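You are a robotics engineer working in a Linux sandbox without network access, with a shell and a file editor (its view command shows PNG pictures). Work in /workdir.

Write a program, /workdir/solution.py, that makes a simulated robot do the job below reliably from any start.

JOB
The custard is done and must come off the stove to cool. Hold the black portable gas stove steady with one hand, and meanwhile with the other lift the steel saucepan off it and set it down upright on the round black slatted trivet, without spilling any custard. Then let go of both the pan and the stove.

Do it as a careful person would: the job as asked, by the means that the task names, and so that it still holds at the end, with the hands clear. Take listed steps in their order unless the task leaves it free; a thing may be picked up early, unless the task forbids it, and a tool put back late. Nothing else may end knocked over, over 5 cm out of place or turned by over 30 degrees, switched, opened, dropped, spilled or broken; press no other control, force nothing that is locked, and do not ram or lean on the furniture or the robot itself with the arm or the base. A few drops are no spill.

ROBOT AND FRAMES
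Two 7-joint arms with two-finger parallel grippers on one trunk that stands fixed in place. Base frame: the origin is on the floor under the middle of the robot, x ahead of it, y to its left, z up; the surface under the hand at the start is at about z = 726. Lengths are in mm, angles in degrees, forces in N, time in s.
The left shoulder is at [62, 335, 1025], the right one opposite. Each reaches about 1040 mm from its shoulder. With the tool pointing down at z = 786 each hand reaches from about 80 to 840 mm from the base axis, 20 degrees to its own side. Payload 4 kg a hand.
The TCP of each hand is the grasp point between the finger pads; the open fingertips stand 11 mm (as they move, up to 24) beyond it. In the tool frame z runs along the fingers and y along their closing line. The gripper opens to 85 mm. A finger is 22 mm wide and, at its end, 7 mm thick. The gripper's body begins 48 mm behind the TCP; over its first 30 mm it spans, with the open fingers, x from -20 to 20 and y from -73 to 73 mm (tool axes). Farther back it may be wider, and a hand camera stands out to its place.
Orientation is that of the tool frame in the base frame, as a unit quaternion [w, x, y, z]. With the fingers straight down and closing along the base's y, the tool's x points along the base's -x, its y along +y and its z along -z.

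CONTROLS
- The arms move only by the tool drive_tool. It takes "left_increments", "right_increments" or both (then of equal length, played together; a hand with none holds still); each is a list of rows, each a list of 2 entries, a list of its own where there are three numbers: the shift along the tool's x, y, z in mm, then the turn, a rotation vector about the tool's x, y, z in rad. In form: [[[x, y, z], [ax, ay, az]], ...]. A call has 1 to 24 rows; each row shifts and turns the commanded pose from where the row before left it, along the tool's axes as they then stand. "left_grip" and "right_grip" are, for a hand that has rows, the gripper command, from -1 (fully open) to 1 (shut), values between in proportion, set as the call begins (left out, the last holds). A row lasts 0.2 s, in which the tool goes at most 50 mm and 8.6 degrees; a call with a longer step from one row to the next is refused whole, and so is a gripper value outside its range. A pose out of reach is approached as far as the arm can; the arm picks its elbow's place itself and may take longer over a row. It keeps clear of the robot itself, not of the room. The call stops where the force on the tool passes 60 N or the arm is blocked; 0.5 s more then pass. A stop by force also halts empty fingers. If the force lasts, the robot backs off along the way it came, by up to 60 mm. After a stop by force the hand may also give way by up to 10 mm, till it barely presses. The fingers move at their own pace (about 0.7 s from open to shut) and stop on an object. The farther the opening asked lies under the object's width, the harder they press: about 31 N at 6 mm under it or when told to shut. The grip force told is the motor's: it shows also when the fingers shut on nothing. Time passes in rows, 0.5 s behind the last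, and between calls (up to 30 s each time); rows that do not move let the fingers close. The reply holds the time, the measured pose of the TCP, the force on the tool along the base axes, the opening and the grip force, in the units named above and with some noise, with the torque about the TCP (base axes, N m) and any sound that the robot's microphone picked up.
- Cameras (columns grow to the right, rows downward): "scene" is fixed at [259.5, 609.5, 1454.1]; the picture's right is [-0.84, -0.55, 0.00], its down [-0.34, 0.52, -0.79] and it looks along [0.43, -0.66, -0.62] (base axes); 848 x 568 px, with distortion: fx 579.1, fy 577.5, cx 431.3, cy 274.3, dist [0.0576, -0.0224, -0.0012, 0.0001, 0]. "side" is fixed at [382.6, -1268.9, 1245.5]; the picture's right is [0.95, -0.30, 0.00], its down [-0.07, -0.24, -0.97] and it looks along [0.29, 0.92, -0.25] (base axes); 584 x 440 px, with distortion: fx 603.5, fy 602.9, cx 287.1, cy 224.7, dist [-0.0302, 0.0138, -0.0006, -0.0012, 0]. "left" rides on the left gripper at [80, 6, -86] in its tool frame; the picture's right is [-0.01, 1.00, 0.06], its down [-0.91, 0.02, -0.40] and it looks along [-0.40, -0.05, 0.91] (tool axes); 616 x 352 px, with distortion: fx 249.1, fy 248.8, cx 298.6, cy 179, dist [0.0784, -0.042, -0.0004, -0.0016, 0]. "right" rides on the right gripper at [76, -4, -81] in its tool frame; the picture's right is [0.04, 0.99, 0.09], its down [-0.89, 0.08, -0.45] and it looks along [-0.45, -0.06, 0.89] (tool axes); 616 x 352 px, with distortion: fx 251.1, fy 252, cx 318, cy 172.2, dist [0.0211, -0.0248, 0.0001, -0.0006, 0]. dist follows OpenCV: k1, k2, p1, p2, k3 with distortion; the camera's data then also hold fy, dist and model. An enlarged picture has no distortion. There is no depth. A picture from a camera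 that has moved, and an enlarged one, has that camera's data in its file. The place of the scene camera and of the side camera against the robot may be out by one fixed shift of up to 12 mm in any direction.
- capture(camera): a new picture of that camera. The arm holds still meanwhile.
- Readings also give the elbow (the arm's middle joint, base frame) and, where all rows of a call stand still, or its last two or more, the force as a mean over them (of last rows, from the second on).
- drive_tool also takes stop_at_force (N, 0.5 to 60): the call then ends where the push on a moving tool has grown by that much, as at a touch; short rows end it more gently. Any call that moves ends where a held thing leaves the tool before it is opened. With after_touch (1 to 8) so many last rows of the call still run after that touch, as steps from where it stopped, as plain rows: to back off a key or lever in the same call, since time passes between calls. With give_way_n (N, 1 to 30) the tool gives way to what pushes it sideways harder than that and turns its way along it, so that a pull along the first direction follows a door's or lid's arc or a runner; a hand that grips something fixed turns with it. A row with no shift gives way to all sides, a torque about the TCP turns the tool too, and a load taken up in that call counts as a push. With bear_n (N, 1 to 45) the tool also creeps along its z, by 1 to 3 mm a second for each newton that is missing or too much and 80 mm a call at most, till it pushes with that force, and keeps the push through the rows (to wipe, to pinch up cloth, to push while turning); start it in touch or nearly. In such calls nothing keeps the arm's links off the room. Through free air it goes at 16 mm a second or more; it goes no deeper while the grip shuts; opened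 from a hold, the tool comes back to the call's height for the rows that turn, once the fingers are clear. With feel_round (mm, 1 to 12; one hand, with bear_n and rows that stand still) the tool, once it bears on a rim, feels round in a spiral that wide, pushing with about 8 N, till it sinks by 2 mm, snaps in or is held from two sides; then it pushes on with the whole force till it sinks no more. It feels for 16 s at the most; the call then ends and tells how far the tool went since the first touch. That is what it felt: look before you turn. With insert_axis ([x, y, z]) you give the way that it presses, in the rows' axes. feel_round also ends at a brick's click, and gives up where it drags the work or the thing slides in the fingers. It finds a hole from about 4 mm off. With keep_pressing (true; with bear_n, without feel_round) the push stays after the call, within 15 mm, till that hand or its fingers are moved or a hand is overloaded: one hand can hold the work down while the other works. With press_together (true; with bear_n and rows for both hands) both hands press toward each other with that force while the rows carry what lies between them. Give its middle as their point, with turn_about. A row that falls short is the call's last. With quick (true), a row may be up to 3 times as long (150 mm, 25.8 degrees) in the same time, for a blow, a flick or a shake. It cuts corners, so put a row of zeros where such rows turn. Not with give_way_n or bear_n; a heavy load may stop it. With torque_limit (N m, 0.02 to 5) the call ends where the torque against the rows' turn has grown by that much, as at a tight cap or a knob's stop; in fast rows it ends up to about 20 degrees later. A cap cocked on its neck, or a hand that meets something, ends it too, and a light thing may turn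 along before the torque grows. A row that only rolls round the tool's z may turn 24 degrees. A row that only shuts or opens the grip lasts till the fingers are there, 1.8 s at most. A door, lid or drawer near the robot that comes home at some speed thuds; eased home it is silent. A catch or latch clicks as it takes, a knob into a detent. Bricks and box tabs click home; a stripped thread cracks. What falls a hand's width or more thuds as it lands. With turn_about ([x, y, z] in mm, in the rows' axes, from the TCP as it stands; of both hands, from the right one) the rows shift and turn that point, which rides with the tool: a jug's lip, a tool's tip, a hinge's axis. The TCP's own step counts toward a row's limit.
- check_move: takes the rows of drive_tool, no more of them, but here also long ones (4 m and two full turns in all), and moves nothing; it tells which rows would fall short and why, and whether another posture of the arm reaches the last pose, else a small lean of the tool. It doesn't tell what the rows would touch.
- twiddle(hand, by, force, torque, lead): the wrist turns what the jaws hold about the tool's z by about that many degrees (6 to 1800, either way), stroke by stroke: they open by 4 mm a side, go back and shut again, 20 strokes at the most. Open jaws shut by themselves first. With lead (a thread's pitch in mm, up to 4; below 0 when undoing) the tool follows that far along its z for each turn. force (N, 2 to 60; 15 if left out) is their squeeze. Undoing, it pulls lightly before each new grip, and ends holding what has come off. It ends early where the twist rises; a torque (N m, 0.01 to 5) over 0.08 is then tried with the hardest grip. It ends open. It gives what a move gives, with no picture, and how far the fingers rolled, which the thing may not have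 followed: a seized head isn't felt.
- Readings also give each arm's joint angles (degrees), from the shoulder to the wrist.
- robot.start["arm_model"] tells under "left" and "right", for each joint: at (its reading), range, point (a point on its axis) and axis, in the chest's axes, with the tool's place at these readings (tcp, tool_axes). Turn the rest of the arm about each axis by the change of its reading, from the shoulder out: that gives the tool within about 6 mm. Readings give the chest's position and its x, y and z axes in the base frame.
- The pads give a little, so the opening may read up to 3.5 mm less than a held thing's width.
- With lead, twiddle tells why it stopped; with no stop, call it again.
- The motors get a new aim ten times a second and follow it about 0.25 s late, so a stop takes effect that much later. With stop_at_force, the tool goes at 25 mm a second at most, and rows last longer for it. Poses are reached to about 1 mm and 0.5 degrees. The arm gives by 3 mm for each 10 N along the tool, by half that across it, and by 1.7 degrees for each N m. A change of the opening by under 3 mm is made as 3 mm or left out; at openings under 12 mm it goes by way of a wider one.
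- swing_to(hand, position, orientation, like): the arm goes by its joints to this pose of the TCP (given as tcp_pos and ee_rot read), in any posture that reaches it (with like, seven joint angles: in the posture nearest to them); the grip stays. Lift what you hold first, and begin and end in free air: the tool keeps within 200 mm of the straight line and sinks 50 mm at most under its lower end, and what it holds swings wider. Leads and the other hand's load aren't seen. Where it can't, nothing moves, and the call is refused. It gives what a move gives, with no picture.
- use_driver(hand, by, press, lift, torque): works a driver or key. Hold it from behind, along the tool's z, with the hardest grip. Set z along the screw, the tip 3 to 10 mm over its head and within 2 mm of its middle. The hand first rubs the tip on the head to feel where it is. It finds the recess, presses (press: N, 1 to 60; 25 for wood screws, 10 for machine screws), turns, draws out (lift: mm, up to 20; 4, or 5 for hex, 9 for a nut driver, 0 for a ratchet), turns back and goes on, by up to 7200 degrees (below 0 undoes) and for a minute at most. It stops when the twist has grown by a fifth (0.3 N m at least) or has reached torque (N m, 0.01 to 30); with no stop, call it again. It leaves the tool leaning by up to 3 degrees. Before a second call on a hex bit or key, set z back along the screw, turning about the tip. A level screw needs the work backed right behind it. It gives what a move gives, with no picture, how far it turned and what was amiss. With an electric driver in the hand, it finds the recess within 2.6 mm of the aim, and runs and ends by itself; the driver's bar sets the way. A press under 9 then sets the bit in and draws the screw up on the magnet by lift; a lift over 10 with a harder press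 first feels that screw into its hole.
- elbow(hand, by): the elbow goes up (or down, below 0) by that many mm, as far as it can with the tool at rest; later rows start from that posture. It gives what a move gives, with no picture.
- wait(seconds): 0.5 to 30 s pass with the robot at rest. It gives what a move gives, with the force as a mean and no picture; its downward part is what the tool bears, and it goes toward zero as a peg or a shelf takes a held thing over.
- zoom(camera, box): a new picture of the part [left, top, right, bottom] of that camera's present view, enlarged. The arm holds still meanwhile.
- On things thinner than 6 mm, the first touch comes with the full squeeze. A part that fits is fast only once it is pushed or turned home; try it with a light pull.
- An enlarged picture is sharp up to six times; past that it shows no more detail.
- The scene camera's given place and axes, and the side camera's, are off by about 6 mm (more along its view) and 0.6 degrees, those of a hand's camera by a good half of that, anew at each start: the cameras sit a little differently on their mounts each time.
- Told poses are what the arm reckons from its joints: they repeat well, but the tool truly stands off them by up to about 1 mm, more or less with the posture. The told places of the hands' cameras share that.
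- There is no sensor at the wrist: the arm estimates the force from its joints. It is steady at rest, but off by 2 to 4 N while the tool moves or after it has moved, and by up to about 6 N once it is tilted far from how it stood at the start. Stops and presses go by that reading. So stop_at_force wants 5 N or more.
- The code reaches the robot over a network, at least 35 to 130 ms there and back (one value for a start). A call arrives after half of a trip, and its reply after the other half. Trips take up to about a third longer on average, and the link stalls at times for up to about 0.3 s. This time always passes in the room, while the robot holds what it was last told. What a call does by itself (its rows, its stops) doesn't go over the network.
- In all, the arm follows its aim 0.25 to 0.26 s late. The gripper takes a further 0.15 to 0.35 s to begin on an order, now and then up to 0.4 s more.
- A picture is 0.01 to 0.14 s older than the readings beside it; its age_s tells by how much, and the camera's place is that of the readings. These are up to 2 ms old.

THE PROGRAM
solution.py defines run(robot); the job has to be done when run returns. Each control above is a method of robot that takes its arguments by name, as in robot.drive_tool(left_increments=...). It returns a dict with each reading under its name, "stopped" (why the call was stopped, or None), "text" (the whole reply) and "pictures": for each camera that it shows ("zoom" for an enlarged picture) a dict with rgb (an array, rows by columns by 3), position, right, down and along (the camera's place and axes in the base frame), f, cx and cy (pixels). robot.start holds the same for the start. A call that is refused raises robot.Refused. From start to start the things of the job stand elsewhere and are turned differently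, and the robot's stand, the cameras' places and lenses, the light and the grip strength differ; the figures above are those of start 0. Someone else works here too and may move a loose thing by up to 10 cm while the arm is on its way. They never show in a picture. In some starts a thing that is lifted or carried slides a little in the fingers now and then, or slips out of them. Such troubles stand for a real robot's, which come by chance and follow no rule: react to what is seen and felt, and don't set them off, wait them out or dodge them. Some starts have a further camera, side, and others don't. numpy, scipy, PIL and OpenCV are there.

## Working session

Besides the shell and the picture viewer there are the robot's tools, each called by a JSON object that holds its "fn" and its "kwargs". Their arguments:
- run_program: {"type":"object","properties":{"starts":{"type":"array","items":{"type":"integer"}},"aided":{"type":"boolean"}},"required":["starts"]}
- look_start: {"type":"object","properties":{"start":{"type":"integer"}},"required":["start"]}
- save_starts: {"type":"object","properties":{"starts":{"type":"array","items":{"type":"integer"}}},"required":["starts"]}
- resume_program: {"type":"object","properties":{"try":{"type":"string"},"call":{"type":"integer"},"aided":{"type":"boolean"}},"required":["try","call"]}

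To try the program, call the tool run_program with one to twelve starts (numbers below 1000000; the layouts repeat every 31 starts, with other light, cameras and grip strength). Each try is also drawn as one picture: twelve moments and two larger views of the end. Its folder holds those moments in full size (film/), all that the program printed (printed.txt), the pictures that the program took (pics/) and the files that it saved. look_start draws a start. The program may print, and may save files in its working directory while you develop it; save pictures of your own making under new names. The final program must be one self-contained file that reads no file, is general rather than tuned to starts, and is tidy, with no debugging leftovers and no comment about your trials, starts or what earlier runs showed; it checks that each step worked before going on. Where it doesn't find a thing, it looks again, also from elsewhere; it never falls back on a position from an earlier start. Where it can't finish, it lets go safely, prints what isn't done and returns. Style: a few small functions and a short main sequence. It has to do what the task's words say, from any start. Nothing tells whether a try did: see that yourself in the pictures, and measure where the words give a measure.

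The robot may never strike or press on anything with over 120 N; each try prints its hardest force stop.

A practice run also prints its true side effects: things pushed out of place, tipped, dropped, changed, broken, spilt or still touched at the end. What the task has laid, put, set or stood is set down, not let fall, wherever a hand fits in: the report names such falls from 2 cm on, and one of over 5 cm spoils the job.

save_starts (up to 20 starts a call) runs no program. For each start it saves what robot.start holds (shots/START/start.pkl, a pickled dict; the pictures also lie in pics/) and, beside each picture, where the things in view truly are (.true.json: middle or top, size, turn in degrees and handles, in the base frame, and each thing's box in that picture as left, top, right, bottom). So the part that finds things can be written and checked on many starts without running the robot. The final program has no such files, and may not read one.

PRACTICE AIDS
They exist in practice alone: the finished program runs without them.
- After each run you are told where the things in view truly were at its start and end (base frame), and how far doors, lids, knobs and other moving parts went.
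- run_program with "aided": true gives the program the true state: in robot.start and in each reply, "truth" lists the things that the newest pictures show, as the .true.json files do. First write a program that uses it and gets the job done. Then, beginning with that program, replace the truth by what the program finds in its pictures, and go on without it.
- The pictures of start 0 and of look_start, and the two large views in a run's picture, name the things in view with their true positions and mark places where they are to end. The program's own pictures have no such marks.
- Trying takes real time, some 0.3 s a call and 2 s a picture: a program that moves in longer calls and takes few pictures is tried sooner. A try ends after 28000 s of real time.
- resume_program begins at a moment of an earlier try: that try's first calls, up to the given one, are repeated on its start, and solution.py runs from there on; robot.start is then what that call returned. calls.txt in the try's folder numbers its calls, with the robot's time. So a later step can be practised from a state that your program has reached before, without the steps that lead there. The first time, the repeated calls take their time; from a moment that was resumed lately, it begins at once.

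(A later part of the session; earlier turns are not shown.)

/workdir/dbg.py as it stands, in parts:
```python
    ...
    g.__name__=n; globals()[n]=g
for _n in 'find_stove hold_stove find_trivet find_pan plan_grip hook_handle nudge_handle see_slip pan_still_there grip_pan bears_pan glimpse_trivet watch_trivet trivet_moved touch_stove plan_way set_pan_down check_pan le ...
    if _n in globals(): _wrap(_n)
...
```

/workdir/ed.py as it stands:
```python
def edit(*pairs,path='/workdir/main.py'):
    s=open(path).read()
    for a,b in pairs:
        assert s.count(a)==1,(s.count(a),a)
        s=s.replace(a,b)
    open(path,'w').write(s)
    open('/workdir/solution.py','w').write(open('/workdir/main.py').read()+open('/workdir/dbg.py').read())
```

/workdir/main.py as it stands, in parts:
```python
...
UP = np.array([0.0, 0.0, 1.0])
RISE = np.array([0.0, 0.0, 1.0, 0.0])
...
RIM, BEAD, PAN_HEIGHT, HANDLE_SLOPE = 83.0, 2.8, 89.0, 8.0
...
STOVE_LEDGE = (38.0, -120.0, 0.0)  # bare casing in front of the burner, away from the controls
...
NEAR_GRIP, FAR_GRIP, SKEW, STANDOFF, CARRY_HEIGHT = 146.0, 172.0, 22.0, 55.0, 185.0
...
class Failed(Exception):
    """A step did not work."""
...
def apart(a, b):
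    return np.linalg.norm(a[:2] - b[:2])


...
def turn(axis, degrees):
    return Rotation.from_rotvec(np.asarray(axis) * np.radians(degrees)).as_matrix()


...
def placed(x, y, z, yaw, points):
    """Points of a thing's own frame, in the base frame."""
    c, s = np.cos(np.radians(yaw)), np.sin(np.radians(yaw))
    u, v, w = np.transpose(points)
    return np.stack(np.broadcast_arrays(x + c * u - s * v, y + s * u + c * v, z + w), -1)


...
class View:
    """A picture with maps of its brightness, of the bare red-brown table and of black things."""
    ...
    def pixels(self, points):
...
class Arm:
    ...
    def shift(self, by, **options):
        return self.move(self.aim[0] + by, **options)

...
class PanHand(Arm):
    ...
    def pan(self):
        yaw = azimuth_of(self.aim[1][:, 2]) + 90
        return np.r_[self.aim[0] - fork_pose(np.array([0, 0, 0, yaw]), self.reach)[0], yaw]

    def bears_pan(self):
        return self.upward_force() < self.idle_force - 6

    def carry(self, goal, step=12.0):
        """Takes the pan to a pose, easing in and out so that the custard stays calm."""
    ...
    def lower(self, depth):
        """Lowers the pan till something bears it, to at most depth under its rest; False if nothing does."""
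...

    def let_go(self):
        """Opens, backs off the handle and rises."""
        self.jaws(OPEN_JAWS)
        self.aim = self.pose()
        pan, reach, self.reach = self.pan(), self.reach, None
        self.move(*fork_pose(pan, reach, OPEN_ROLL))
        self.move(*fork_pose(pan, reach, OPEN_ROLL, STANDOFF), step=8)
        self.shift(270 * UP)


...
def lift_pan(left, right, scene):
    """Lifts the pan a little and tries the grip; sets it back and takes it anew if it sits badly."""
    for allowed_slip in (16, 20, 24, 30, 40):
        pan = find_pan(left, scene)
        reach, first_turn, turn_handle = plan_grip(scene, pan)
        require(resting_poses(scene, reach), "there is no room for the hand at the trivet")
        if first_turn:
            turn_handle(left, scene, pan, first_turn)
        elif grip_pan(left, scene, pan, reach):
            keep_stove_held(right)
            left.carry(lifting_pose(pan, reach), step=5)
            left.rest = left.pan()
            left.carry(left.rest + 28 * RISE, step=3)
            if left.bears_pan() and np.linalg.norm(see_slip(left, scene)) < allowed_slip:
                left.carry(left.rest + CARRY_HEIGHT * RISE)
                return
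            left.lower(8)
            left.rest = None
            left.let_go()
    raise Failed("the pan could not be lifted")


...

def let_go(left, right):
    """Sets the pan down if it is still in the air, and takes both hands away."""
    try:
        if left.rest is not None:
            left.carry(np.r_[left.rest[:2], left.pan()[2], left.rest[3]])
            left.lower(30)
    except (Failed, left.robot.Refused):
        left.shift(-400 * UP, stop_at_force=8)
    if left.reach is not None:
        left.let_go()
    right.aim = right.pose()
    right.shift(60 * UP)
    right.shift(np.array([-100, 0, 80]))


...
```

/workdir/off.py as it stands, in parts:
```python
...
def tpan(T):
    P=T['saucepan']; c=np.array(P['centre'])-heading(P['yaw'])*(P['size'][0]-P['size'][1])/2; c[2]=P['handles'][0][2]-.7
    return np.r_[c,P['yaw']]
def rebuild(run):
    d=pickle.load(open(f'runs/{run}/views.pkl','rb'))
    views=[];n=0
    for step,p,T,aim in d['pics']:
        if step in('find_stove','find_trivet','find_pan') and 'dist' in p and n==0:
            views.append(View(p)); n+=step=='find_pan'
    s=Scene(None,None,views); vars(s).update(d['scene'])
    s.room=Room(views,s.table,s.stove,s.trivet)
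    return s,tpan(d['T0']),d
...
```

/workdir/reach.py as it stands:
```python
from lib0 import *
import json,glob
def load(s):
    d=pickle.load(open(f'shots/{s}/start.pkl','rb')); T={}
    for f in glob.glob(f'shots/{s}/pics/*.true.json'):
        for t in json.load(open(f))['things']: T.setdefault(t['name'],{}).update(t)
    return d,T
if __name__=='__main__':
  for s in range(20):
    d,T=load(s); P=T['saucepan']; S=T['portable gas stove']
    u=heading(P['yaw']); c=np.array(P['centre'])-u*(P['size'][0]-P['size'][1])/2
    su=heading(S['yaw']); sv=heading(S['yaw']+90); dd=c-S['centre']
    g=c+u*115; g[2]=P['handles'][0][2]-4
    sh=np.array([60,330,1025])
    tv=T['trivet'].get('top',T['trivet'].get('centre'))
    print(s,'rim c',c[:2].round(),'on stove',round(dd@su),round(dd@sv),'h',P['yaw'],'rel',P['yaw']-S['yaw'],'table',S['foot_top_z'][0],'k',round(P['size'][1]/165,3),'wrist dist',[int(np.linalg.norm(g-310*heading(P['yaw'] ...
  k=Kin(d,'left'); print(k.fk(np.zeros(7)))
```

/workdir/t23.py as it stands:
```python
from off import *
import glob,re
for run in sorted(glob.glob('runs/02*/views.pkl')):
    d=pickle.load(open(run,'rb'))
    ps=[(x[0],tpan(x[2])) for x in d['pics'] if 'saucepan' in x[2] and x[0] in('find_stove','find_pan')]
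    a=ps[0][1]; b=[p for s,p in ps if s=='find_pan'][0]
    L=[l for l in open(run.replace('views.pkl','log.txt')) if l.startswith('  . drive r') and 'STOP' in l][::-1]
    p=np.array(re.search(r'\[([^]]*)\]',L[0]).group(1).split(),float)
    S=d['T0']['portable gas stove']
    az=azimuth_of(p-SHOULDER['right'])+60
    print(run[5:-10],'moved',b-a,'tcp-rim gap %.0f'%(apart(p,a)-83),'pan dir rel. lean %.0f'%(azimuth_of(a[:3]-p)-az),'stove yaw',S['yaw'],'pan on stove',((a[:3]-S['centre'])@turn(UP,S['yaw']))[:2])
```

```bash
cd /workdir && cat > t24.py <<'E'
from off import *
outs=[]
for run in ('022_start71','022_start68'):
    d=pickle.load(open(f'runs/{run}/views.pkl','rb')); S=d['T0']['portable gas stove']; k=S['size'][0]/346.3
    p=[x[1] for x in d['pics'] if x[0]=='find_stove'][1]; v=View(p); top=S['centre'][2]-S['size'][2]/2+87*k
    U,V=np.meshgrid(np.arange(-200,200,.5),np.arange(170,-180,-.5))
    P=placed(*S['centre'][:2],top,S['yaw'],np.c_[U.ravel()*k,V.ravel()*k,0*U.ravel()]); a,b=v.pixels(P)
    im=cv2.remap(p['rgb'][...,::-1].copy(),a.reshape(U.shape).astype('f4'),b.reshape(U.shape).astype('f4'),cv2.INTER_CUBIC)
    im=(255*(im/255.)**.55).astype('u1')
    for u in range(-150,151,50):
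        for w in (-120,):
            cv2.circle(im,(2*(u+200),2*(170-w)),2,(0,255,0),-1); cv2.putText(im,str(u),(2*(u+200)-10,690),0,.45,(0,255,255))
    cv2.circle(im,(2*(238),2*290),8,(0,0,255)); outs.append(im)
    for n in('cartridge lid','cartridge lever','pan support tray','gas knob'):
        t=d['pics'][-1][2][n]; print(n,((np.array(t['centre'])-[*S['centre'][:2],top])@turn(UP,S['yaw']))/k,np.array(t['size'])/k)
cv2.imwrite('v/m.png',np.hstack(outs))
from reach import load
for s in range(20):
    _,T=load(s); S=T['portable gas stove']; print(s,((tpan(T)[:3]-S['centre'])@turn(UP,S['yaw']))[:2].round(),end=' ')
E
python3 t24.py
```

```text
Traceback (most recent call last):
  File "/workdir/t24.py", line 15, in <module>
    t=d['pics'][-1][2][n]; print(n,((np.array(t['centre'])-[*S['centre'][:2],top])@turn(UP,S['yaw']))/k,np.array(t['size'])/k)
                                                                                                                 ~^^^^^^^^
KeyError: 'size'
```

View /workdir/v/m.png

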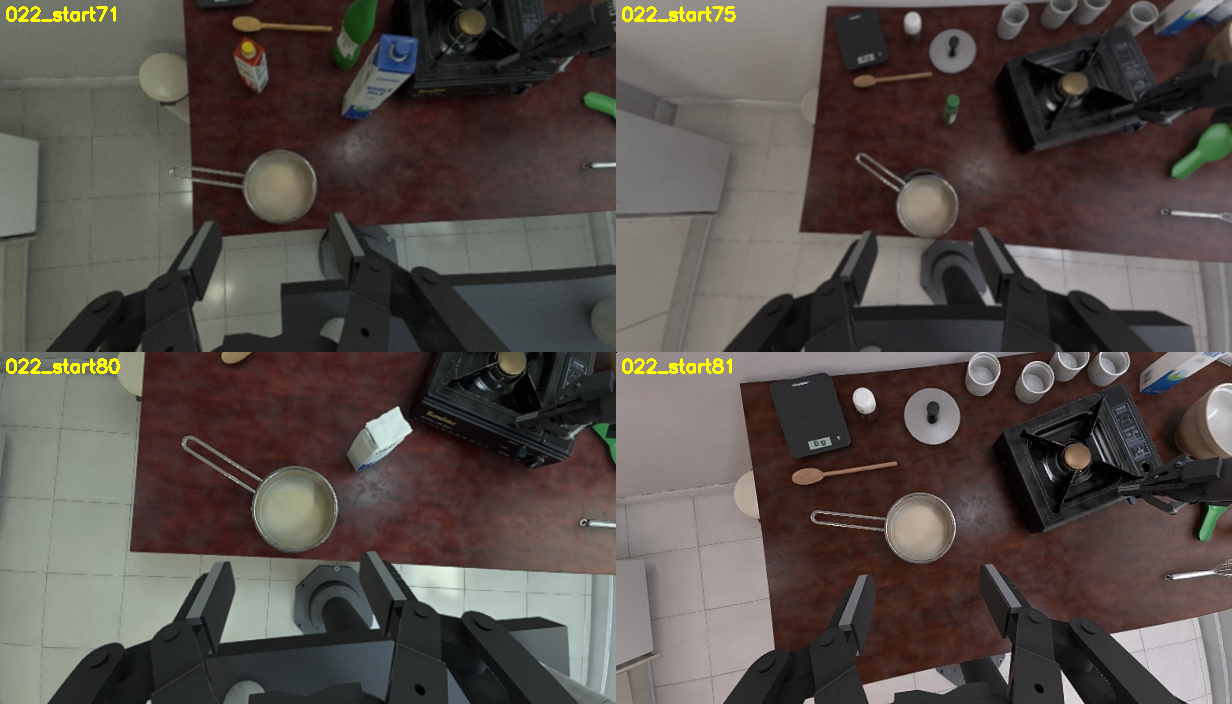

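```bash
cd /workdir && sed -i "s/np.array(t\['size'\])\/k/np.array(t.get('size',[0]))\/k/" t24.py && python3 t24.py
```

```text
cartridge lid [145.6   8.1 -10.6] [0.]
cartridge lever [  81.5 -150.7  -24.9] [0.]
pan support tray [-35.6   4.1  -0.4] [225.1 221.   47.9]
gas knob [ 134.4 -144.6  -47.3] [0.]
cartridge lid [145.6   5.2 -10.9] [0.]
cartridge lever [  80.  -151.6  -24.6] [0.]
pan support tray [-32.2   6.   -0.2] [225.3 220.5  47.8]
gas knob [ 132.4 -146.7  -47. ] [0.]
0 [-45.   8.] 1 [-29.   6.] 2 [-46. -47.] 3 [-27.   7.] 4 [-28.   6.] 5 [-28.   6.] 6 [-29.   7.] 7 [-29.   6.] 8 [-30.   7.] 9 [-23. -38.] 10 [-29.   6.] 11 [-30.   6.] 12 [-29.   6.] 13 [-27.   6.] 14 [-29.   6.] 15 [-29.   6.] 16 [-30.   6.] 17 [-30.   6.] 18 [-29.   6.] 19 [-18.   9.] 
```

View /workdir/v/m.png

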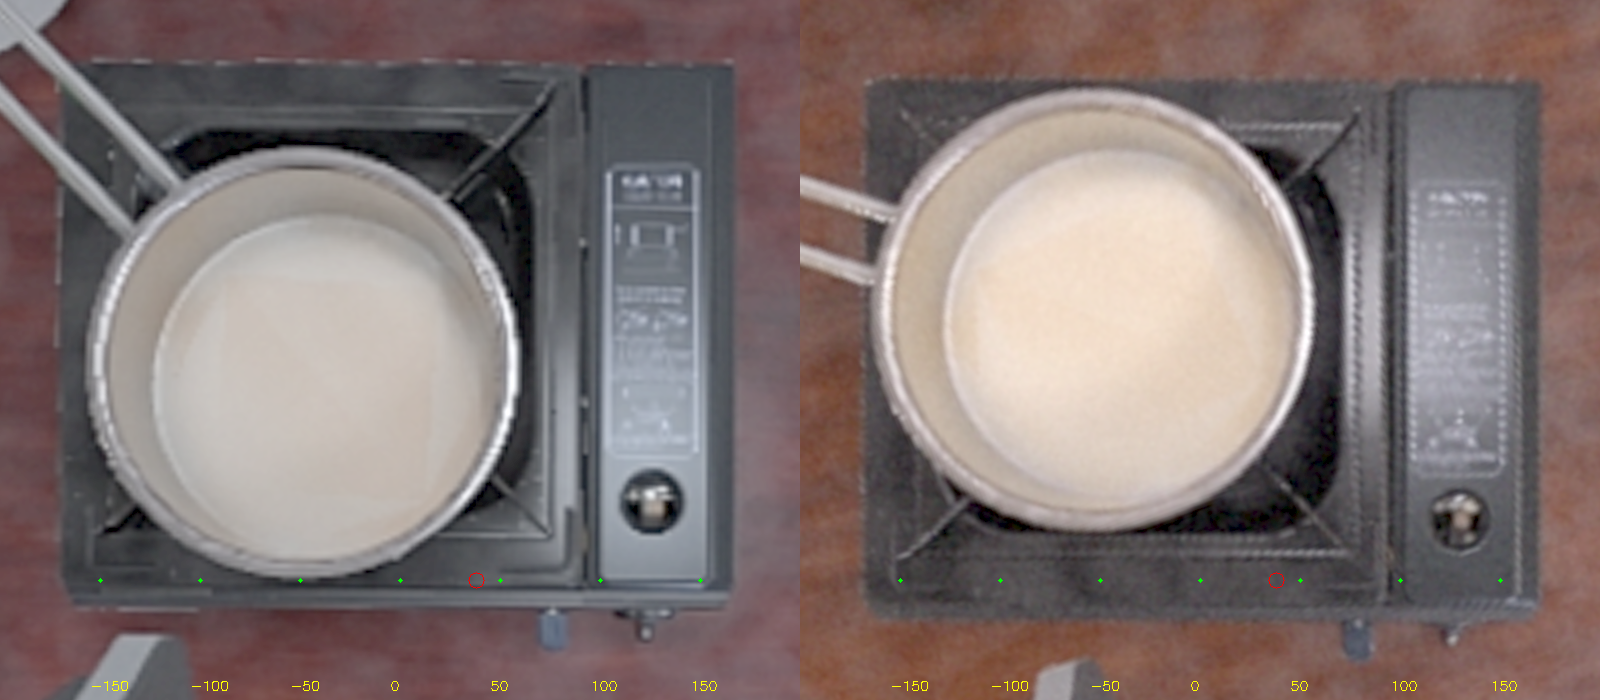

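```bash
cd /workdir && python3 - <<'E'
from ed import edit
edit(
('''STOVE_LEDGE = (38.0, -120.0, 0.0)  # bare casing in front of the burner, away from the controls''',
 '''STOVE_LEDGE = [(u, -123, 0) for u in (38, 52, 66, 80)]  # bare casing in front of the burner, the best spot first'''),
('''    ledge = placed(*scene.stove[:2], scene.top, scene.stove[3], STOVE_LEDGE)
''','''    spots = placed(*scene.stove[:2], scene.top, scene.stove[3], STOVE_LEDGE)
    ledge = max(spots, key=lambda spot: min(apart(spot, scene.rim), RIM + 50))
'''),
)
E
```

```text
(no output)
```

{"fn": "run_program", "kwargs": {"starts": [102,95,96,98,103,105,110], "aided": true}}

```text
start 102: the program ran to its end; ended at 182 s after 80 calls; force stops 0; side effects: none; picture: runs/024_start102/film.png
truly, at the start (base frame, mm): portable gas stove middle [787.0, -60.0, 751.0], turned -90.0 degrees; saucepan middle [801.0, 15.0, 860.0], turned 45.0 degrees; trivet top [422.0, 444.0, 721.0], turned 40.0 degrees; lid middle [638.0, 230.0, 920.0], turned 79.0 degrees; milk carton middle [638.0, 230.0, 813.0], turned 79.0 degrees; trivet middle [422.0, 444.0, 713.0], turned 40.0 degrees; cartridge lever middle [639.0, -141.0, 767.0], slid to 0.0 (shut 0.0, open 22.0); washing-up liquid middle [783.0, 251.0, 809.0], turned -150.0 degrees; lid middle [725.0, 503.0, 827.0], turned -124.0 degrees; gas knob middle [645.0, -192.0, 744.0], turned to 0.0 degrees (shut 0.0, open 160.0)
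truly, at the end (base frame, mm): portable gas stove middle [788.0, -60.0, 751.0], turned -90.0 degrees; saucepan middle [439.0, 515.0, 773.0], turned 82.0 degrees; trivet top [422.0, 444.0, 721.0], turned 40.0 degrees; cartridge lever middle [639.0, -140.0, 766.0], slid to 0.1 (shut 0.0, open 22.0); gas knob middle [645.0, -192.0, 744.0], turned to 0.0 degrees (shut 0.0, open 160.0); cartridge lid middle [795.0, -203.0, 780.0], turned to -0.0 degrees (shut 0.0, open 100.0); pan support tray middle [794.0, -28.0, 790.0], turned -89.0 degrees; gas cartridge middle [790.0, -190.0, 751.0], turned 90.0 degrees; lid middle [638.0, 230.0, 920.0], turned 79.0 degrees; milk carton middle [638.0, 230.0, 813.0], turned 79.0 degrees; trivet middle [422.0, 444.0, 713.0], turned 40.0 degrees; whisk middle [437.0, -502.0, 723.0], turned -91.0 degrees; spoon rest middle [594.0, -506.0, 718.0], turned -110.0 degrees
truly, parts that move: cartridge lever slides from 0 (shut) to 22 (open) mm: 0 at the start, 0 to 0.1 on the way, 0.1 at the end; gas knob turns from 0 (shut) to 160 (open) degrees: 0 at the start, 0 to 0 on the way, 0 at the end; cartridge lid turns from 0 (shut) to 100 (open) degrees: -0 at the start, -0 to -0 on the way, -0 at the end; dial turns from 0 (shut) to 355 (open) degrees: 0 at the start, 0 to 0 on the way, 0 at the end
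The pan stands on the trivet.

start 95: the program ran to its end; ended at 205 s after 87 calls; force stops 0; side effects: none; picture: runs/024_start95/film.png
truly, at the start (base frame, mm): portable gas stove middle [821.0, -140.0, 742.0], turned -98.0 degrees; saucepan middle [847.0, -54.0, 851.0], turned 27.0 degrees; trivet top [506.0, 309.0, 712.0], turned -26.0 degrees; trivet middle [506.0, 309.0, 704.0], turned -26.0 degrees; cartridge lever middle [663.0, -198.0, 757.0], slid to 0.0 (shut 0.0, open 22.0); gas knob middle [661.0, -250.0, 735.0], turned to 0.0 degrees (shut 0.0, open 160.0)
truly, at the end (base frame, mm): portable gas stove middle [821.0, -140.0, 742.0], turned -98.0 degrees; saucepan middle [540.0, 372.0, 764.0], turned 68.0 degrees; trivet top [506.0, 309.0, 712.0], turned -26.0 degrees; cartridge lever middle [663.0, -198.0, 757.0], slid to 0.1 (shut 0.0, open 22.0); gas knob middle [661.0, -249.0, 735.0], turned to 0.0 degrees (shut 0.0, open 160.0); cartridge lid middle [807.0, -282.0, 771.0], turned to -0.0 degrees (shut 0.0, open 100.0); pan support tray middle [830.0, -110.0, 781.0], turned -98.0 degrees; gas cartridge middle [804.0, -269.0, 742.0], turned 82.0 degrees; trivet middle [506.0, 309.0, 704.0], turned -26.0 degrees; whisk middle [483.0, -571.0, 714.0], turned -89.0 degrees
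truly, parts that move: cartridge lever slides from 0 (shut) to 22 (open) mm: 0 at the start, 0 to 0.1 on the way, 0.1 at the end; gas knob turns from 0 (shut) to 160 (open) degrees: 0 at the start, 0 to 0 on the way, 0 at the end; cartridge lid turns from 0 (shut) to 100 (open) degrees: -0 at the start, -0 to -0 on the way, -0 at the end; dial turns from 0 (shut) to 355 (open) degrees: 0 at the start, 0 to 0 on the way, 0 at the end; kitchen scale tare button slides from 0 (shut) to 2 (open) mm: -0 at the start, -0 to -0 on the way, -0 at the end
The pan stands on the trivet.

start 96: the program ran to its end; ended at 158 s after 68 calls; force stops 0; side effects: none; picture: runs/024_start96/film.png
truly, at the start (base frame, mm): portable gas stove middle [796.0, -63.0, 769.0], turned -88.0 degrees; saucepan middle [821.0, 37.0, 880.0], turned 75.0 degrees; trivet top [453.0, 507.0, 740.0], turned 145.0 degrees; whisk middle [472.0, -548.0, 742.0], turned -86.0 degrees; spoon rest middle [636.0, -512.0, 737.0], turned -114.0 degrees; bag of plain flour middle [546.0, -847.0, 815.0], turned 137.0 degrees; lid middle [655.0, 452.0, 811.0], turned 52.0 degrees; trivet middle [453.0, 507.0, 731.0], turned 145.0 degrees; vanilla jar middle [655.0, 452.0, 770.0], turned 52.0 degrees
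truly, at the end (base frame, mm): portable gas stove middle [796.0, -63.0, 769.0], turned -88.0 degrees; saucepan middle [468.0, 576.0, 791.0], turned 87.0 degrees; trivet top [453.0, 507.0, 740.0], turned 145.0 degrees; cartridge lever middle [649.0, -147.0, 785.0], slid to 0.1 (shut 0.0, open 23.0); gas knob middle [656.0, -199.0, 763.0], turned to 0.0 degrees (shut 0.0, open 160.0); pan support tray middle [801.0, -31.0, 809.0], turned -88.0 degrees; cartridge lid middle [807.0, -207.0, 798.0], turned to -0.0 degrees (shut 0.0, open 100.0); gas cartridge middle [801.0, -194.0, 769.0], turned 92.0 degrees; trivet middle [453.0, 507.0, 731.0], turned 145.0 degrees; lid middle [655.0, 452.0, 811.0], turned 52.0 degrees
truly, parts that move: cartridge lever slides from 0 (shut) to 23 (open) mm: 0 at the start, 0 to 0.1 on the way, 0.1 at the end; gas knob turns from 0 (shut) to 160 (open) degrees: 0 at the start, 0 to 0 on the way, 0 at the end; cartridge lid turns from 0 (shut) to 100 (open) degrees: -0 at the start, -0 to -0 on the way, -0 at the end; dial turns from 0 (shut) to 355 (open) degrees: 0 at the start, 0 to 0 on the way, 0 at the end
The pan stands on the trivet.

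start 98: the program ran to its end; ended at 145 s after 68 calls; force stops 0; side effects: none; picture: runs/024_start98/film.png
truly, at the start (base frame, mm): portable gas stove middle [748.0, -151.0, 754.0], turned -108.0 degrees; saucepan middle [804.0, -66.0, 863.0], turned 55.0 degrees; trivet top [571.0, 110.0, 725.0], turned 62.0 degrees; trivet middle [571.0, 110.0, 717.0], turned 62.0 degrees; cartridge lever middle [583.0, -182.0, 770.0], slid to 0.0 (shut 0.0, open 22.0); gas knob middle [573.0, -232.0, 748.0], turned to 0.0 degrees (shut 0.0, open 160.0)
truly, at the end (base frame, mm): portable gas stove middle [748.0, -151.0, 754.0], turned -108.0 degrees; saucepan middle [624.0, 166.0, 776.0], turned 47.0 degrees; trivet top [571.0, 110.0, 725.0], turned 62.0 degrees; cartridge lever middle [584.0, -181.0, 770.0], slid to 0.1 (shut 0.0, open 22.0); gas knob middle [573.0, -231.0, 748.0], turned to 0.0 degrees (shut 0.0, open 160.0); cartridge lid middle [711.0, -288.0, 783.0], turned to -0.0 degrees (shut 0.0, open 100.0); pan support tray middle [763.0, -123.0, 794.0], turned -108.0 degrees; gas cartridge middle [710.0, -275.0, 754.0], turned 72.0 degrees; trivet middle [571.0, 110.0, 717.0], turned 62.0 degrees
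truly, parts that move: cartridge lever slides from 0 (shut) to 22 (open) mm: 0 at the start, 0 to 0.1 on the way, 0.1 at the end; gas knob turns from 0 (shut) to 160 (open) degrees: 0 at the start, 0 to 0 on the way, 0 at the end; cartridge lid turns from 0 (shut) to 100 (open) degrees: -0 at the start, -0 to -0 on the way, -0 at the end; dial turns from 0 (shut) to 355 (open) degrees: 0 at the start, 0 to 0 on the way, 0 at the end; kitchen scale tare button slides from 0 (shut) to 2 (open) mm: -0 at the start, -0 to -0 on the way, -0 at the end
The pan stands on the trivet.

start 103: the program ran to its end; ended at 154 s after 67 calls; force stops 0; side effects: none; picture: runs/024_start103/film.png
truly, at the start (base frame, mm): portable gas stove middle [798.0, -87.0, 782.0], turned -87.0 degrees; saucepan middle [821.0, 16.0, 895.0], turned 76.0 degrees; trivet top [619.0, 497.0, 752.0], turned 120.0 degrees; cartridge lever middle [650.0, -177.0, 798.0], slid to 0.0 (shut 0.0, open 23.0); gas knob middle [658.0, -230.0, 776.0], turned to 0.0 degrees (shut 0.0, open 160.0)
truly, at the end (base frame, mm): portable gas stove middle [798.0, -87.0, 782.0], turned -87.0 degrees; saucepan middle [612.0, 572.0, 805.0], turned 94.0 degrees; trivet top [619.0, 497.0, 752.0], turned 120.0 degrees; cartridge lever middle [650.0, -177.0, 798.0], slid to 0.1 (shut 0.0, open 23.0); gas knob middle [658.0, -229.0, 776.0], turned to 0.0 degrees (shut 0.0, open 160.0); pan support tray middle [803.0, -54.0, 823.0], turned -87.0 degrees; cartridge lid middle [813.0, -233.0, 812.0], turned to -0.0 degrees (shut 0.0, open 100.0); gas cartridge middle [807.0, -221.0, 782.0], turned 93.0 degrees; trivet middle [619.0, 497.0, 743.0], turned 120.0 degrees; whisk middle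 [462.0, -520.0, 754.0], turned -89.0 degrees; bag of plain flour middle [739.0, 266.0, 829.0], turned -106.0 degrees
truly, parts that move: cartridge lever slides from 0 (shut) to 23 (open) mm: 0 at the start, 0 to 0.1 on the way, 0.1 at the end; gas knob turns from 0 (shut) to 160 (open) degrees: 0 at the start, 0 to 0 on the way, 0 at the end; cartridge lid turns from 0 (shut) to 100 (open) degrees: -0 at the start, -0 to -0 on the way, -0 at the end; kitchen scale tare button slides from 0 (shut) to 2 (open) mm: -0 at the start, -0 to -0 on the way, -0 at the end
The pan stands on the trivet.

start 105: the program ran to its end; ended at 160 s after 67 calls; force stops 0; side effects: none; picture: runs/024_start105/film.png
truly, at the start (base frame, mm): portable gas stove middle [845.0, -142.0, 768.0], turned -90.0 degrees; saucepan middle [874.0, -42.0, 879.0], turned 72.0 degrees; trivet top [455.0, 223.0, 738.0], turned 18.0 degrees; trivet middle [455.0, 223.0, 729.0], turned 18.0 degrees; cartridge lever middle [693.0, -221.0, 784.0], slid to 0.0 (shut 0.0, open 23.0); gas knob middle [698.0, -273.0, 761.0], turned to 0.0 degrees (shut 0.0, open 160.0)
truly, at the end (base frame, mm): portable gas stove middle [845.0, -141.0, 768.0], turned -91.0 degrees; saucepan middle [505.0, 276.0, 790.0], turned 49.0 degrees; trivet top [455.0, 223.0, 738.0], turned 18.0 degrees; cartridge lever middle [693.0, -221.0, 784.0], slid to 0.1 (shut 0.0, open 23.0); gas knob middle [699.0, -273.0, 761.0], turned to 0.0 degrees (shut 0.0, open 160.0); pan support tray middle [851.0, -110.0, 808.0], turned -91.0 degrees; cartridge lid middle [850.0, -286.0, 797.0], turned to -0.0 degrees (shut 0.0, open 100.0); gas cartridge middle [845.0, -274.0, 768.0], turned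 89.0 degrees; trivet middle [455.0, 223.0, 729.0], turned 18.0 degrees; whisk middle [488.0, -532.0, 740.0], turned -91.0 degrees; spoon rest middle [674.0, -507.0, 734.0], turned -102.0 degrees
truly, parts that move: cartridge lever slides from 0 (shut) to 23 (open) mm: 0 at the start, 0 to 0.1 on the way, 0.1 at the end; gas knob turns from 0 (shut) to 160 (open) degrees: 0 at the start, 0 to 0 on the way, 0 at the end; cartridge lid turns from 0 (shut) to 100 (open) degrees: -0 at the start, -0 to -0 on the way, -0 at the end
The pan stands on the trivet.

start 110: the program ran to its end; ended at 152 s after 69 calls; force stops 0; side effects: none; picture: runs/024_start110/film.png
truly, at the start (base frame, mm): portable gas stove middle [830.0, -148.0, 780.0], turned -75.0 degrees; saucepan middle [832.0, -41.0, 894.0], turned 87.0 degrees; trivet top [436.0, 171.0, 750.0], turned 170.0 degrees; trivet middle [436.0, 171.0, 741.0], turned 170.0 degrees
truly, at the end (base frame, mm): portable gas stove middle [830.0, -148.0, 780.0], turned -75.0 degrees; saucepan middle [495.0, 213.0, 803.0], turned 38.0 degrees; trivet top [436.0, 171.0, 750.0], turned 170.0 degrees; cartridge lever middle [701.0, -267.0, 797.0], slid to 0.1 (shut 0.0, open 23.0); gas knob middle [720.0, -317.0, 774.0], turned to 0.0 degrees (shut 0.0, open 160.0); pan support tray middle [828.0, -115.0, 821.0], turned -75.0 degrees; cartridge lid middle [874.0, -290.0, 810.0], turned to -0.0 degrees (shut 0.0, open 100.0); gas cartridge middle [866.0, -279.0, 780.0], turned 105.0 degrees; whisk middle [479.0, -554.0, 752.0], turned -90.0 degrees; trivet middle [436.0, 171.0, 741.0], turned 170.0 degrees; spoon rest middle [651.0, -581.0, 746.0], turned -64.0 degrees
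truly, parts that move: cartridge lever slides from 0 (shut) to 23 (open) mm: 0 at the start, 0 to 0.1 on the way, 0.1 at the end; gas knob turns from 0 (shut) to 160 (open) degrees: 0 at the start, 0 to 0 on the way, 0 at the end; cartridge lid turns from 0 (shut) to 100 (open) degrees: -0 at the start, -0 to -0 on the way, -0 at the end
The pan stands on the trivet.
```

```bash
cd /workdir && for d in runs/024_*; do echo "$d: $(grep -h 'ERR hold\|ERR final\|= plan_grip\|MOVED\|REFUSED\|False' $d/log.txt | sed 's/ERR //; s/rim \[.*//' | tr '\n' ';' | sed 's/  */ /g') held=$(grep -c 'held thing' $d/log.txt) minRF=$(grep '^  \. .* l ' $d/log.txt | sed 's/.*RF //' | awk '{print $1}' | sort -n | head -1)"; done; python3 t23.py | tail -7 | cut -c1-60; grep "^  \." runs/024_start95/log.txt | sed -n '/ l /p' | sed -n '6,42p' | cut -c1-150
```

```text
runs/024_start102: hold uv [ 80.97 -123.75] size 1.013 table -1.8 ; = plan_grip 145.15 50 hook_handle; = plan_grip 145.15 0 None;final [ 6.7 -2.28] tilt 0; held=0 minRF=1.0
runs/024_start103: hold uv [ 35.47 -119.17] size 1.009 table -1.1 ; = plan_grip 148.96 0 None;final [-1.7 -0.81] tilt 0; held=0 minRF=1.6
runs/024_start105: hold uv [ 28.81 -122.76] size 1.002 table -0.8 ; = plan_grip 145.68 0 None;final [ 0.8 -3.6] tilt 0; held=0 minRF=0.2
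runs/024_start110: hold uv [ 38.95 -115.05] size 0.997 table 0.2 ; = plan_grip 148.84 0 None;final [-1.68 -5.41] tilt 0; held=0 minRF=0.6
runs/024_start95: hold uv [ 66.91 -125.22] size 0.998 table 1.2 ; = plan_grip 142.59 20 nudge_handle; = plan_grip 142.59 0 None;final [ 6.28 -5.61] tilt 0; held=2 minRF=-0.1
runs/024_start96: hold uv [ 30.58 -122.4 ] size 1.007 table -0.4 ; = plan_grip 145.55 0 None;final [11.07 -5.9 ] tilt 0; held=1 minRF=1.0
runs/024_start98: hold uv [ 33.18 -128.71] size 1.000 table 0.1 ; = plan_grip 142.01 0 None;final [3.21 2.61] tilt 0; held=0 minRF=-0.4
024_start102 moved [0. 0. 0. 0.] tcp-rim gap 49 pan dir rel.
024_start103 moved [0. 0. 0. 0.] tcp-rim gap 60 pan dir rel.
024_start105 moved [0. 1. 0. 0.] tcp-rim gap 59 pan dir rel.
024_start110 moved [0. 0. 0. 0.] tcp-rim gap 60 pan dir rel.
024_start95 moved [0. 0. 0. 0.] tcp-rim gap 53 pan dir rel. 
024_start96 moved [0. 0. 0. 0.] tcp-rim gap 59 pan dir rel. 
024_start98 moved [0. 0. 0. 0.] tcp-rim gap 62 pan dir rel. 
  . swing l 56.9 [ 422.1  373.1 1101. ] F [1.6, -0.6, -1.3] op 85.1 0.1 q [-11 -13   1 114  -7  50  15] RF 12.2  
  . swing l 60.6 [ 688.2   88.6 1108.8] F [-2.0, 0.8, -1.6] op 85.1 0.0 q [ 22  27  -1  68   6  52 -11] RF 12.0  
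  . drive l 63.6 [ 688.    89.1 1108.6] F [-1.0, 1.1, -0.7] op 72.5 0.1 q [ 22  27  -1  69   6  51 -11] RF 12.1  
  . swing l 70.4 [ 898.2   23.1 1093.4] F [2.2, 0.8, -2.0] op 72.5 0.1 q [ 37  72  72  67  22 -68 -28] RF 12.2  
  . drive l 76.7 [899.1  22.8 952.7] F [0.6, -2.4, -2.3] op 72.5 0.0 q [ 35  84  66  67  10 -70 -18] RF 12.2  
  . drive l 79.9 [897.9  22.2 893.3] F [-0.6, 0.4, -1.3] op 72.5 0.1 q [ 35  89  64  64   5 -70 -14] RF 12.1  
  . wait l 81.0 [898.   22.3 893.4] F [-0.5, 0.3, -1.3] op 72.5 0.1 q [ 35  89  64  65   5 -70 -14] RF 12.1  
  . drive l 83.9 [939.3 -13.3 892.1] F [-0.8, 0.2, -0.8] op 72.5 0.1 q [ 31  91  64  48   6 -58 -14] RF 11.9  
  . drive l 85.3 [939.5 -14.2 892.7] F [1.5, -1.0, -2.5] op 72.5 0.1 q [ 30  90  59  48   8 -58 -24] RF 12.1  
  . drive l 88.2 [939.3 -13.7 888.5] F [0.8, -1.0, -1.6] op 46.8 15.0 q [ 30  90  60  48   7 -58 -22] RF 12.3  
  . drive l 90.3 [924.8  12.8 889.6] F [1.9, 0.8, -8.2] op 46.5 18.7 q [ 38  88  60  62  -2 -56 -17] RF 12.4  
  . drive l 92.4 [905.1  35.4 890.6] F [0.7, -0.1, -13.2] op 46.5 18.4 q [ 45  87  60  73 -11 -52 -11] RF 12.5  
  . drive l 95.1 [905.1  35.  891.1] F [-0.6, -0.2, -3.1] op 72.0 0.0 q [ 44  86  58  73  -9 -51 -13] RF 12.0  
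  . drive l 96.5 [904.7  35.  891. ] F [-0.5, 0.0, -2.4] op 72.0 0.0 q [ 46  89  64  73 -11 -50  -6] RF 12.0  
  . drive l 98.6 [853.7  55.9 892.3] F [-0.1, 0.7, -3.4] op 72.0 0.0 q [ 50  87  63  87 -10 -60  -7] RF 12.0  
  . drive l 101.2 [ 854.9   56.  1162.7] F [0.0, 0.9, -2.7] op 72.0 0.1 q [ 52  57  71  86  23 -46 -19] RF 11.6  
  . swing l 107.0 [ 692.4   88.6 1109. ] F [-2.4, -2.3, -2.1] op 72.0 0.1 q [24 28  2 67  4 52 -9] RF 12.0  
  . drive l 109.2 [ 692.1   88.6 1109. ] F [-2.3, -2.2, -2.2] op 72.0 0.0 q [24 28  2 67  4 52 -9] RF 12.0  
  . swing l 116.7 [ 855.2   44.6 1088.2] F [-1.1, 0.0, -1.2] op 72.0 0.0 q [ 35  71  73  74  23 -82 -27] RF 11.9  
  . drive l 123.1 [854.6  44.6 947.9] F [0.8, -0.9, -2.0] op 72.0 0.1 q [ 34  83  66  74  13 -84 -16] RF 11.9  
  . drive l 127.1 [855.4  44.  889.8] F [0.8, 0.8, -2.3] op 72.0 0.1 q [ 33  88  63  71   9 -84 -12] RF 12.1  
  . wait l 128.2 [854.8  44.3 888.8] F [0.5, -0.4, -1.7] op 72.0 0.0 q [ 33  88  63  72   9 -84 -12] RF 11.9  
  . drive l 131.0 [891.6   3.9 888. ] F [-0.5, 0.2, -3.2] op 72.0 0.0 q [ 32  90  63  59   9 -74 -13] RF 11.9  
  . drive l 132.5 [891.3   3.8 888.7] F [-0.3, 0.3, -2.3] op 72.0 0.1 q [ 31  88  59  59  12 -73 -24] RF 12.1  
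  . drive l 135.1 [891.4   2.5 887.2] F [-0.2, -0.2, -9.2] op 45.1 2.4 q [ 31  88  59  59  12 -73 -22] RF 11.1  
  . wait l 136.2 [892.    1.7 889.9] F [-0.6, -0.4, -7.9] op 46.8 5.6 q [ 31  88  59  59  12 -73 -22] RF 12.9  
  . drive l 138.8 [852.9  34.1 887.7] F [-2.7, -0.6, -1.5] op 46.8 11.6 q [ 45  84  56  84  -4 -65 -14] RF 11.9 STOP stopped in row 10 (left hand): th
  . drive l 141.2 [841.3  40.8 884.4] F [-1.3, 3.4, -4.7] op 40.9 0.1 q [ 49  84  56  87 -10 -62  -9] RF 11.4 STOP stopped in row 4 (left hand): the h
  . drive l 143.9 [795.7  54.6 887.9] F [0.3, 0.2, -4.5] op 46.5 17.1 q [ 63  82  57  94 -36 -42   3] RF 11.8  
  . drive l 147.1 [796.3  54.8 914.9] F [-1.6, 1.2, -15.0] op 46.5 17.8 q [ 63  78  56  95 -33 -41   2] RF 12.3  
  . wait l 148.3 [795.7  55.7 915. ] F [-1.0, 0.9, -16.2] op 46.5 17.2 q [ 63  78  56  95 -33 -41   2] RF 12.4  
  . drive l 153.0 [ 794.6   54.5 1075. ] F [0.3, 0.8, -17.4] op 46.5 17.6 q [ 66  61  65  97 -20 -32   3] RF 12.2  
  . drive l 157.6 [ 727.3  175.6 1075. ] F [-1.2, -0.1, -14.9] op 46.5 18.1 q [ 40  48  56 119  23 -80  -6] RF 12.3  
  . elbow l 159.6 [ 727.5  177.  1075.1] F [0.0, -0.4, -17.0] op 46.5 17.6 q [ 18  37  20 118  25 -70  18] RF 12.7  
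  . drive l 164.6 [ 620.6  367.1 1076.7] F [1.3, 0.6, -16.0] op 46.5 17.8 q [ -8  34  30 131  54 -92  15] RF 12.4  
  . drive l 168.8 [ 466.6  484.2 1074.7] F [0.6, -0.4, -15.3] op 47.3 20.6 q [ -48   33   24  135   88 -102   26] RF 12.1  
  . drive l 172.3 [465.3 484.2 939.1] F [0.7, 0.1, -16.9] op 47.3 21.4 q [ -57   57   13  134   88 -100   49] RF 12.1  
```

```bash
cd /workdir && for d in runs/024_* runs/022_start6*; do echo $d; grep '^  \. [a-z]* l ' $d/log.txt | awk '{s=$0; sub(/.*RF /,"",s); split(s,a," "); if (a[1]<9) print substr($0,1,150)}'; done; grep '^  \.' runs/024_start103/log.txt | sed -n '6,14p' | cut -c1-150
```

```text
runs/024_start102
  . wait l 28.1 [ 472.1  269.2 1052.8] F [-0.6, -0.6, 0.3] op 85.2 0.2 q [-37  34 -78  86  33  87 140] RF 1.0  
runs/024_start103
  . wait l 28.5 [ 405.   217.6 1163.3] F [-0.3, -0.5, -0.3] op 85.2 0.2 q [  1   8 -20  77   3  95 159] RF 1.6  
runs/024_start105
  . wait l 29.3 [ 413.6  201.2 1142.3] F [1.4, 0.9, -1.3] op 85.2 0.0 q [ -9  11 -37  79   7  92 153] RF 0.2  
runs/024_start110
  . wait l 29.0 [ 419.2  190.1 1137.9] F [1.4, -0.2, -1.2] op 85.2 0.1 q [-10  13 -40  78   8  92 150] RF 0.6  
runs/024_start95
  . wait l 29.1 [ 492.2  230.6 1041.2] F [-0.1, 0.4, -0.1] op 85.1 0.1 q [-16  25 -44  83  17  79 152] RF -0.1  
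runs/024_start96
  . wait l 26.4 [ 413.   352.7 1125.7] F [1.5, -1.1, -1.0] op 85.2 0.2 q [112 -29  80  88  29  97 150] RF 1.0  
runs/024_start98
  . wait l 28.2 [ 444.4  121.3 1037.7] F [-0.7, -1.6, 0.9] op 85.2 0.1 q [  3  22 -37  85  14  77 139] RF -0.4  
runs/022_start62
  . wait l 26.8 [ 443.8  121.1 1111.5] F [-0.5, 0.6, -1.0] op 85.2 0.0 q [  8  20 -30  73  10  90 143] RF 0.3  
runs/022_start63
  . wait l 28.7 [ 454.3  298.  1119.3] F [-0.1, -0.2, -1.1] op 85.2 0.0 q [-44  29 -81  79  28  95 147] RF 0.9  
runs/022_start64
  . wait l 27.4 [ 428.5  166.1 1072.2] F [-1.7, -1.0, 1.0] op 85.3 0.1 q [ -5  17 -39  86  11  81 146] RF 0.4  
runs/022_start68
  . wait l 29.3 [ 448.3  101.3 1121.2] F [-0.3, -1.4, -1.4] op 85.2 0.0 q [ 16  20 -22  69   7  92 143] RF 1.6  
  . drive r 27.4 [ 679.2 -128.9  892.3] F [-0.1, 0.8, 1.7] op 0.0 66.7 q [  -5   53  -32   63    8   60 -120] RF 1.7  
  . wait l 28.5 [ 405.   217.6 1163.3] F [-0.3, -0.5, -0.3] op 85.2 0.2 q [  1   8 -20  77   3  95 159] RF 1.6  
  . drive r 32.8 [ 678.7 -129.8  844.5] F [-1.5, -0.1, 1.3] op 0.0 66.6 q [  -5   56  -31   66    8   54 -118] RF 1.3 STOP stopped in row 19 (right ha
  . drive r 34.6 [ 679.6 -129.1  844.7] F [-6.0, -3.4, 11.8] op 0.0 74.1 q [  -5   56  -30   66    8   54 -118] RF 11.8  
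  . wait l 35.7 [ 404.6  217.6 1163.5] F [-0.8, -1.1, -0.4] op 85.2 0.2 q [  1   8 -20  77   3  95 159] RF 11.9  
  . swing l 42.2 [ 370.3  479.6 1187.4] F [-0.1, -0.3, -1.2] op 85.2 0.0 q [-41 -13   2  99 -20  73  45] RF 12.2  
  . swing l 48.0 [ 370.6  129.5 1187.4] F [0.8, 2.0, 0.3] op 85.2 0.0 q [ 47  -8  -4  95  22  75 -53] RF 12.0  
  . swing l 52.1 [ 750.2  450.1 1187.5] F [-0.2, 0.1, -1.4] op 85.2 0.1 q [-13  37  -2  34  -5  80  12] RF 11.9  
  . swing l 56.3 [ 530.3  554.4 1137.9] F [0.6, 0.1, 0.8] op 85.2 0.0 q [-36  11  -1  85 -18  61  40] RF 11.9  
```

```bash
cd /workdir && python3 - <<'E'
from ed import edit
edit(
('''    def let_go(self):
        """Opens, backs off the handle and rises."""
''','''    def put_down(self):
        """Sets the pan on its rest, or else on what is under it, if the hand still bears it."""
        try:
            if self.rest is not None and self.bears_pan():
                self.carry(np.r_[self.rest[:2], self.pan()[2], self.rest[3]])
                self.lower(30)
        except (Failed, self.robot.Refused):
            self.shift(-400 * UP, stop_at_force=8)
        self.rest = None

    def let_go(self):
        """Puts the pan down if need be, opens, backs off the handle and rises."""
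        self.put_down()
'''),
('''                left.carry(left.rest + CARRY_HEIGHT * RISE)
                return
            left.lower(8)
            left.rest = None
            left.let_go()
''','''                left.carry(left.rest + CARRY_HEIGHT * RISE)
                if left.bears_pan():
                    return
            left.let_go()
'''),
('''def let_go(left, right):
    """Sets the pan down if it is still in the air, and takes both hands away."""
    try:
        if left.rest is not None:
            left.carry(np.r_[left.rest[:2], left.pan()[2], left.rest[3]])
            left.lower(30)
    except (Failed, left.robot.Refused):
        left.shift(-400 * UP, stop_at_force=8)
    if left.reach''','''def clear_hands(left, right):
    if left.reach'''),
('''    let_go(left, right)
''','''    clear_hands(left, right)
'''),
)
E
sed -i 's/check_pan let_go/check_pan clear_hands/' dbg.py
cat > inject2.py <<'E'

# practice only: injected troubles, chosen by layout
_lift=lift_pan; _plan=plan_way; _N={'n':0}
def lift_pan(left,right,scene):
    _lift(left,right,scene)
    _N['mode']='early' if scene.trivet[1]>480 else 'late' if scene.trivet[0]>550 else 'fail'
    if _N['mode']=='early': scene.trivet=scene.trivet+[40,-80,0]
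def plan_way(left,scene):
    _N['n']+=1
    if _N['mode']=='fail': raise Failed('injected')
    if _N['mode']=='late' and _N['n']==1: scene.trivet=scene.trivet+[-45,50,0]
    return _plan(left,scene)
E
cat main.py dbg.py inject2.py > solution.py
```

```text
(no output)
```

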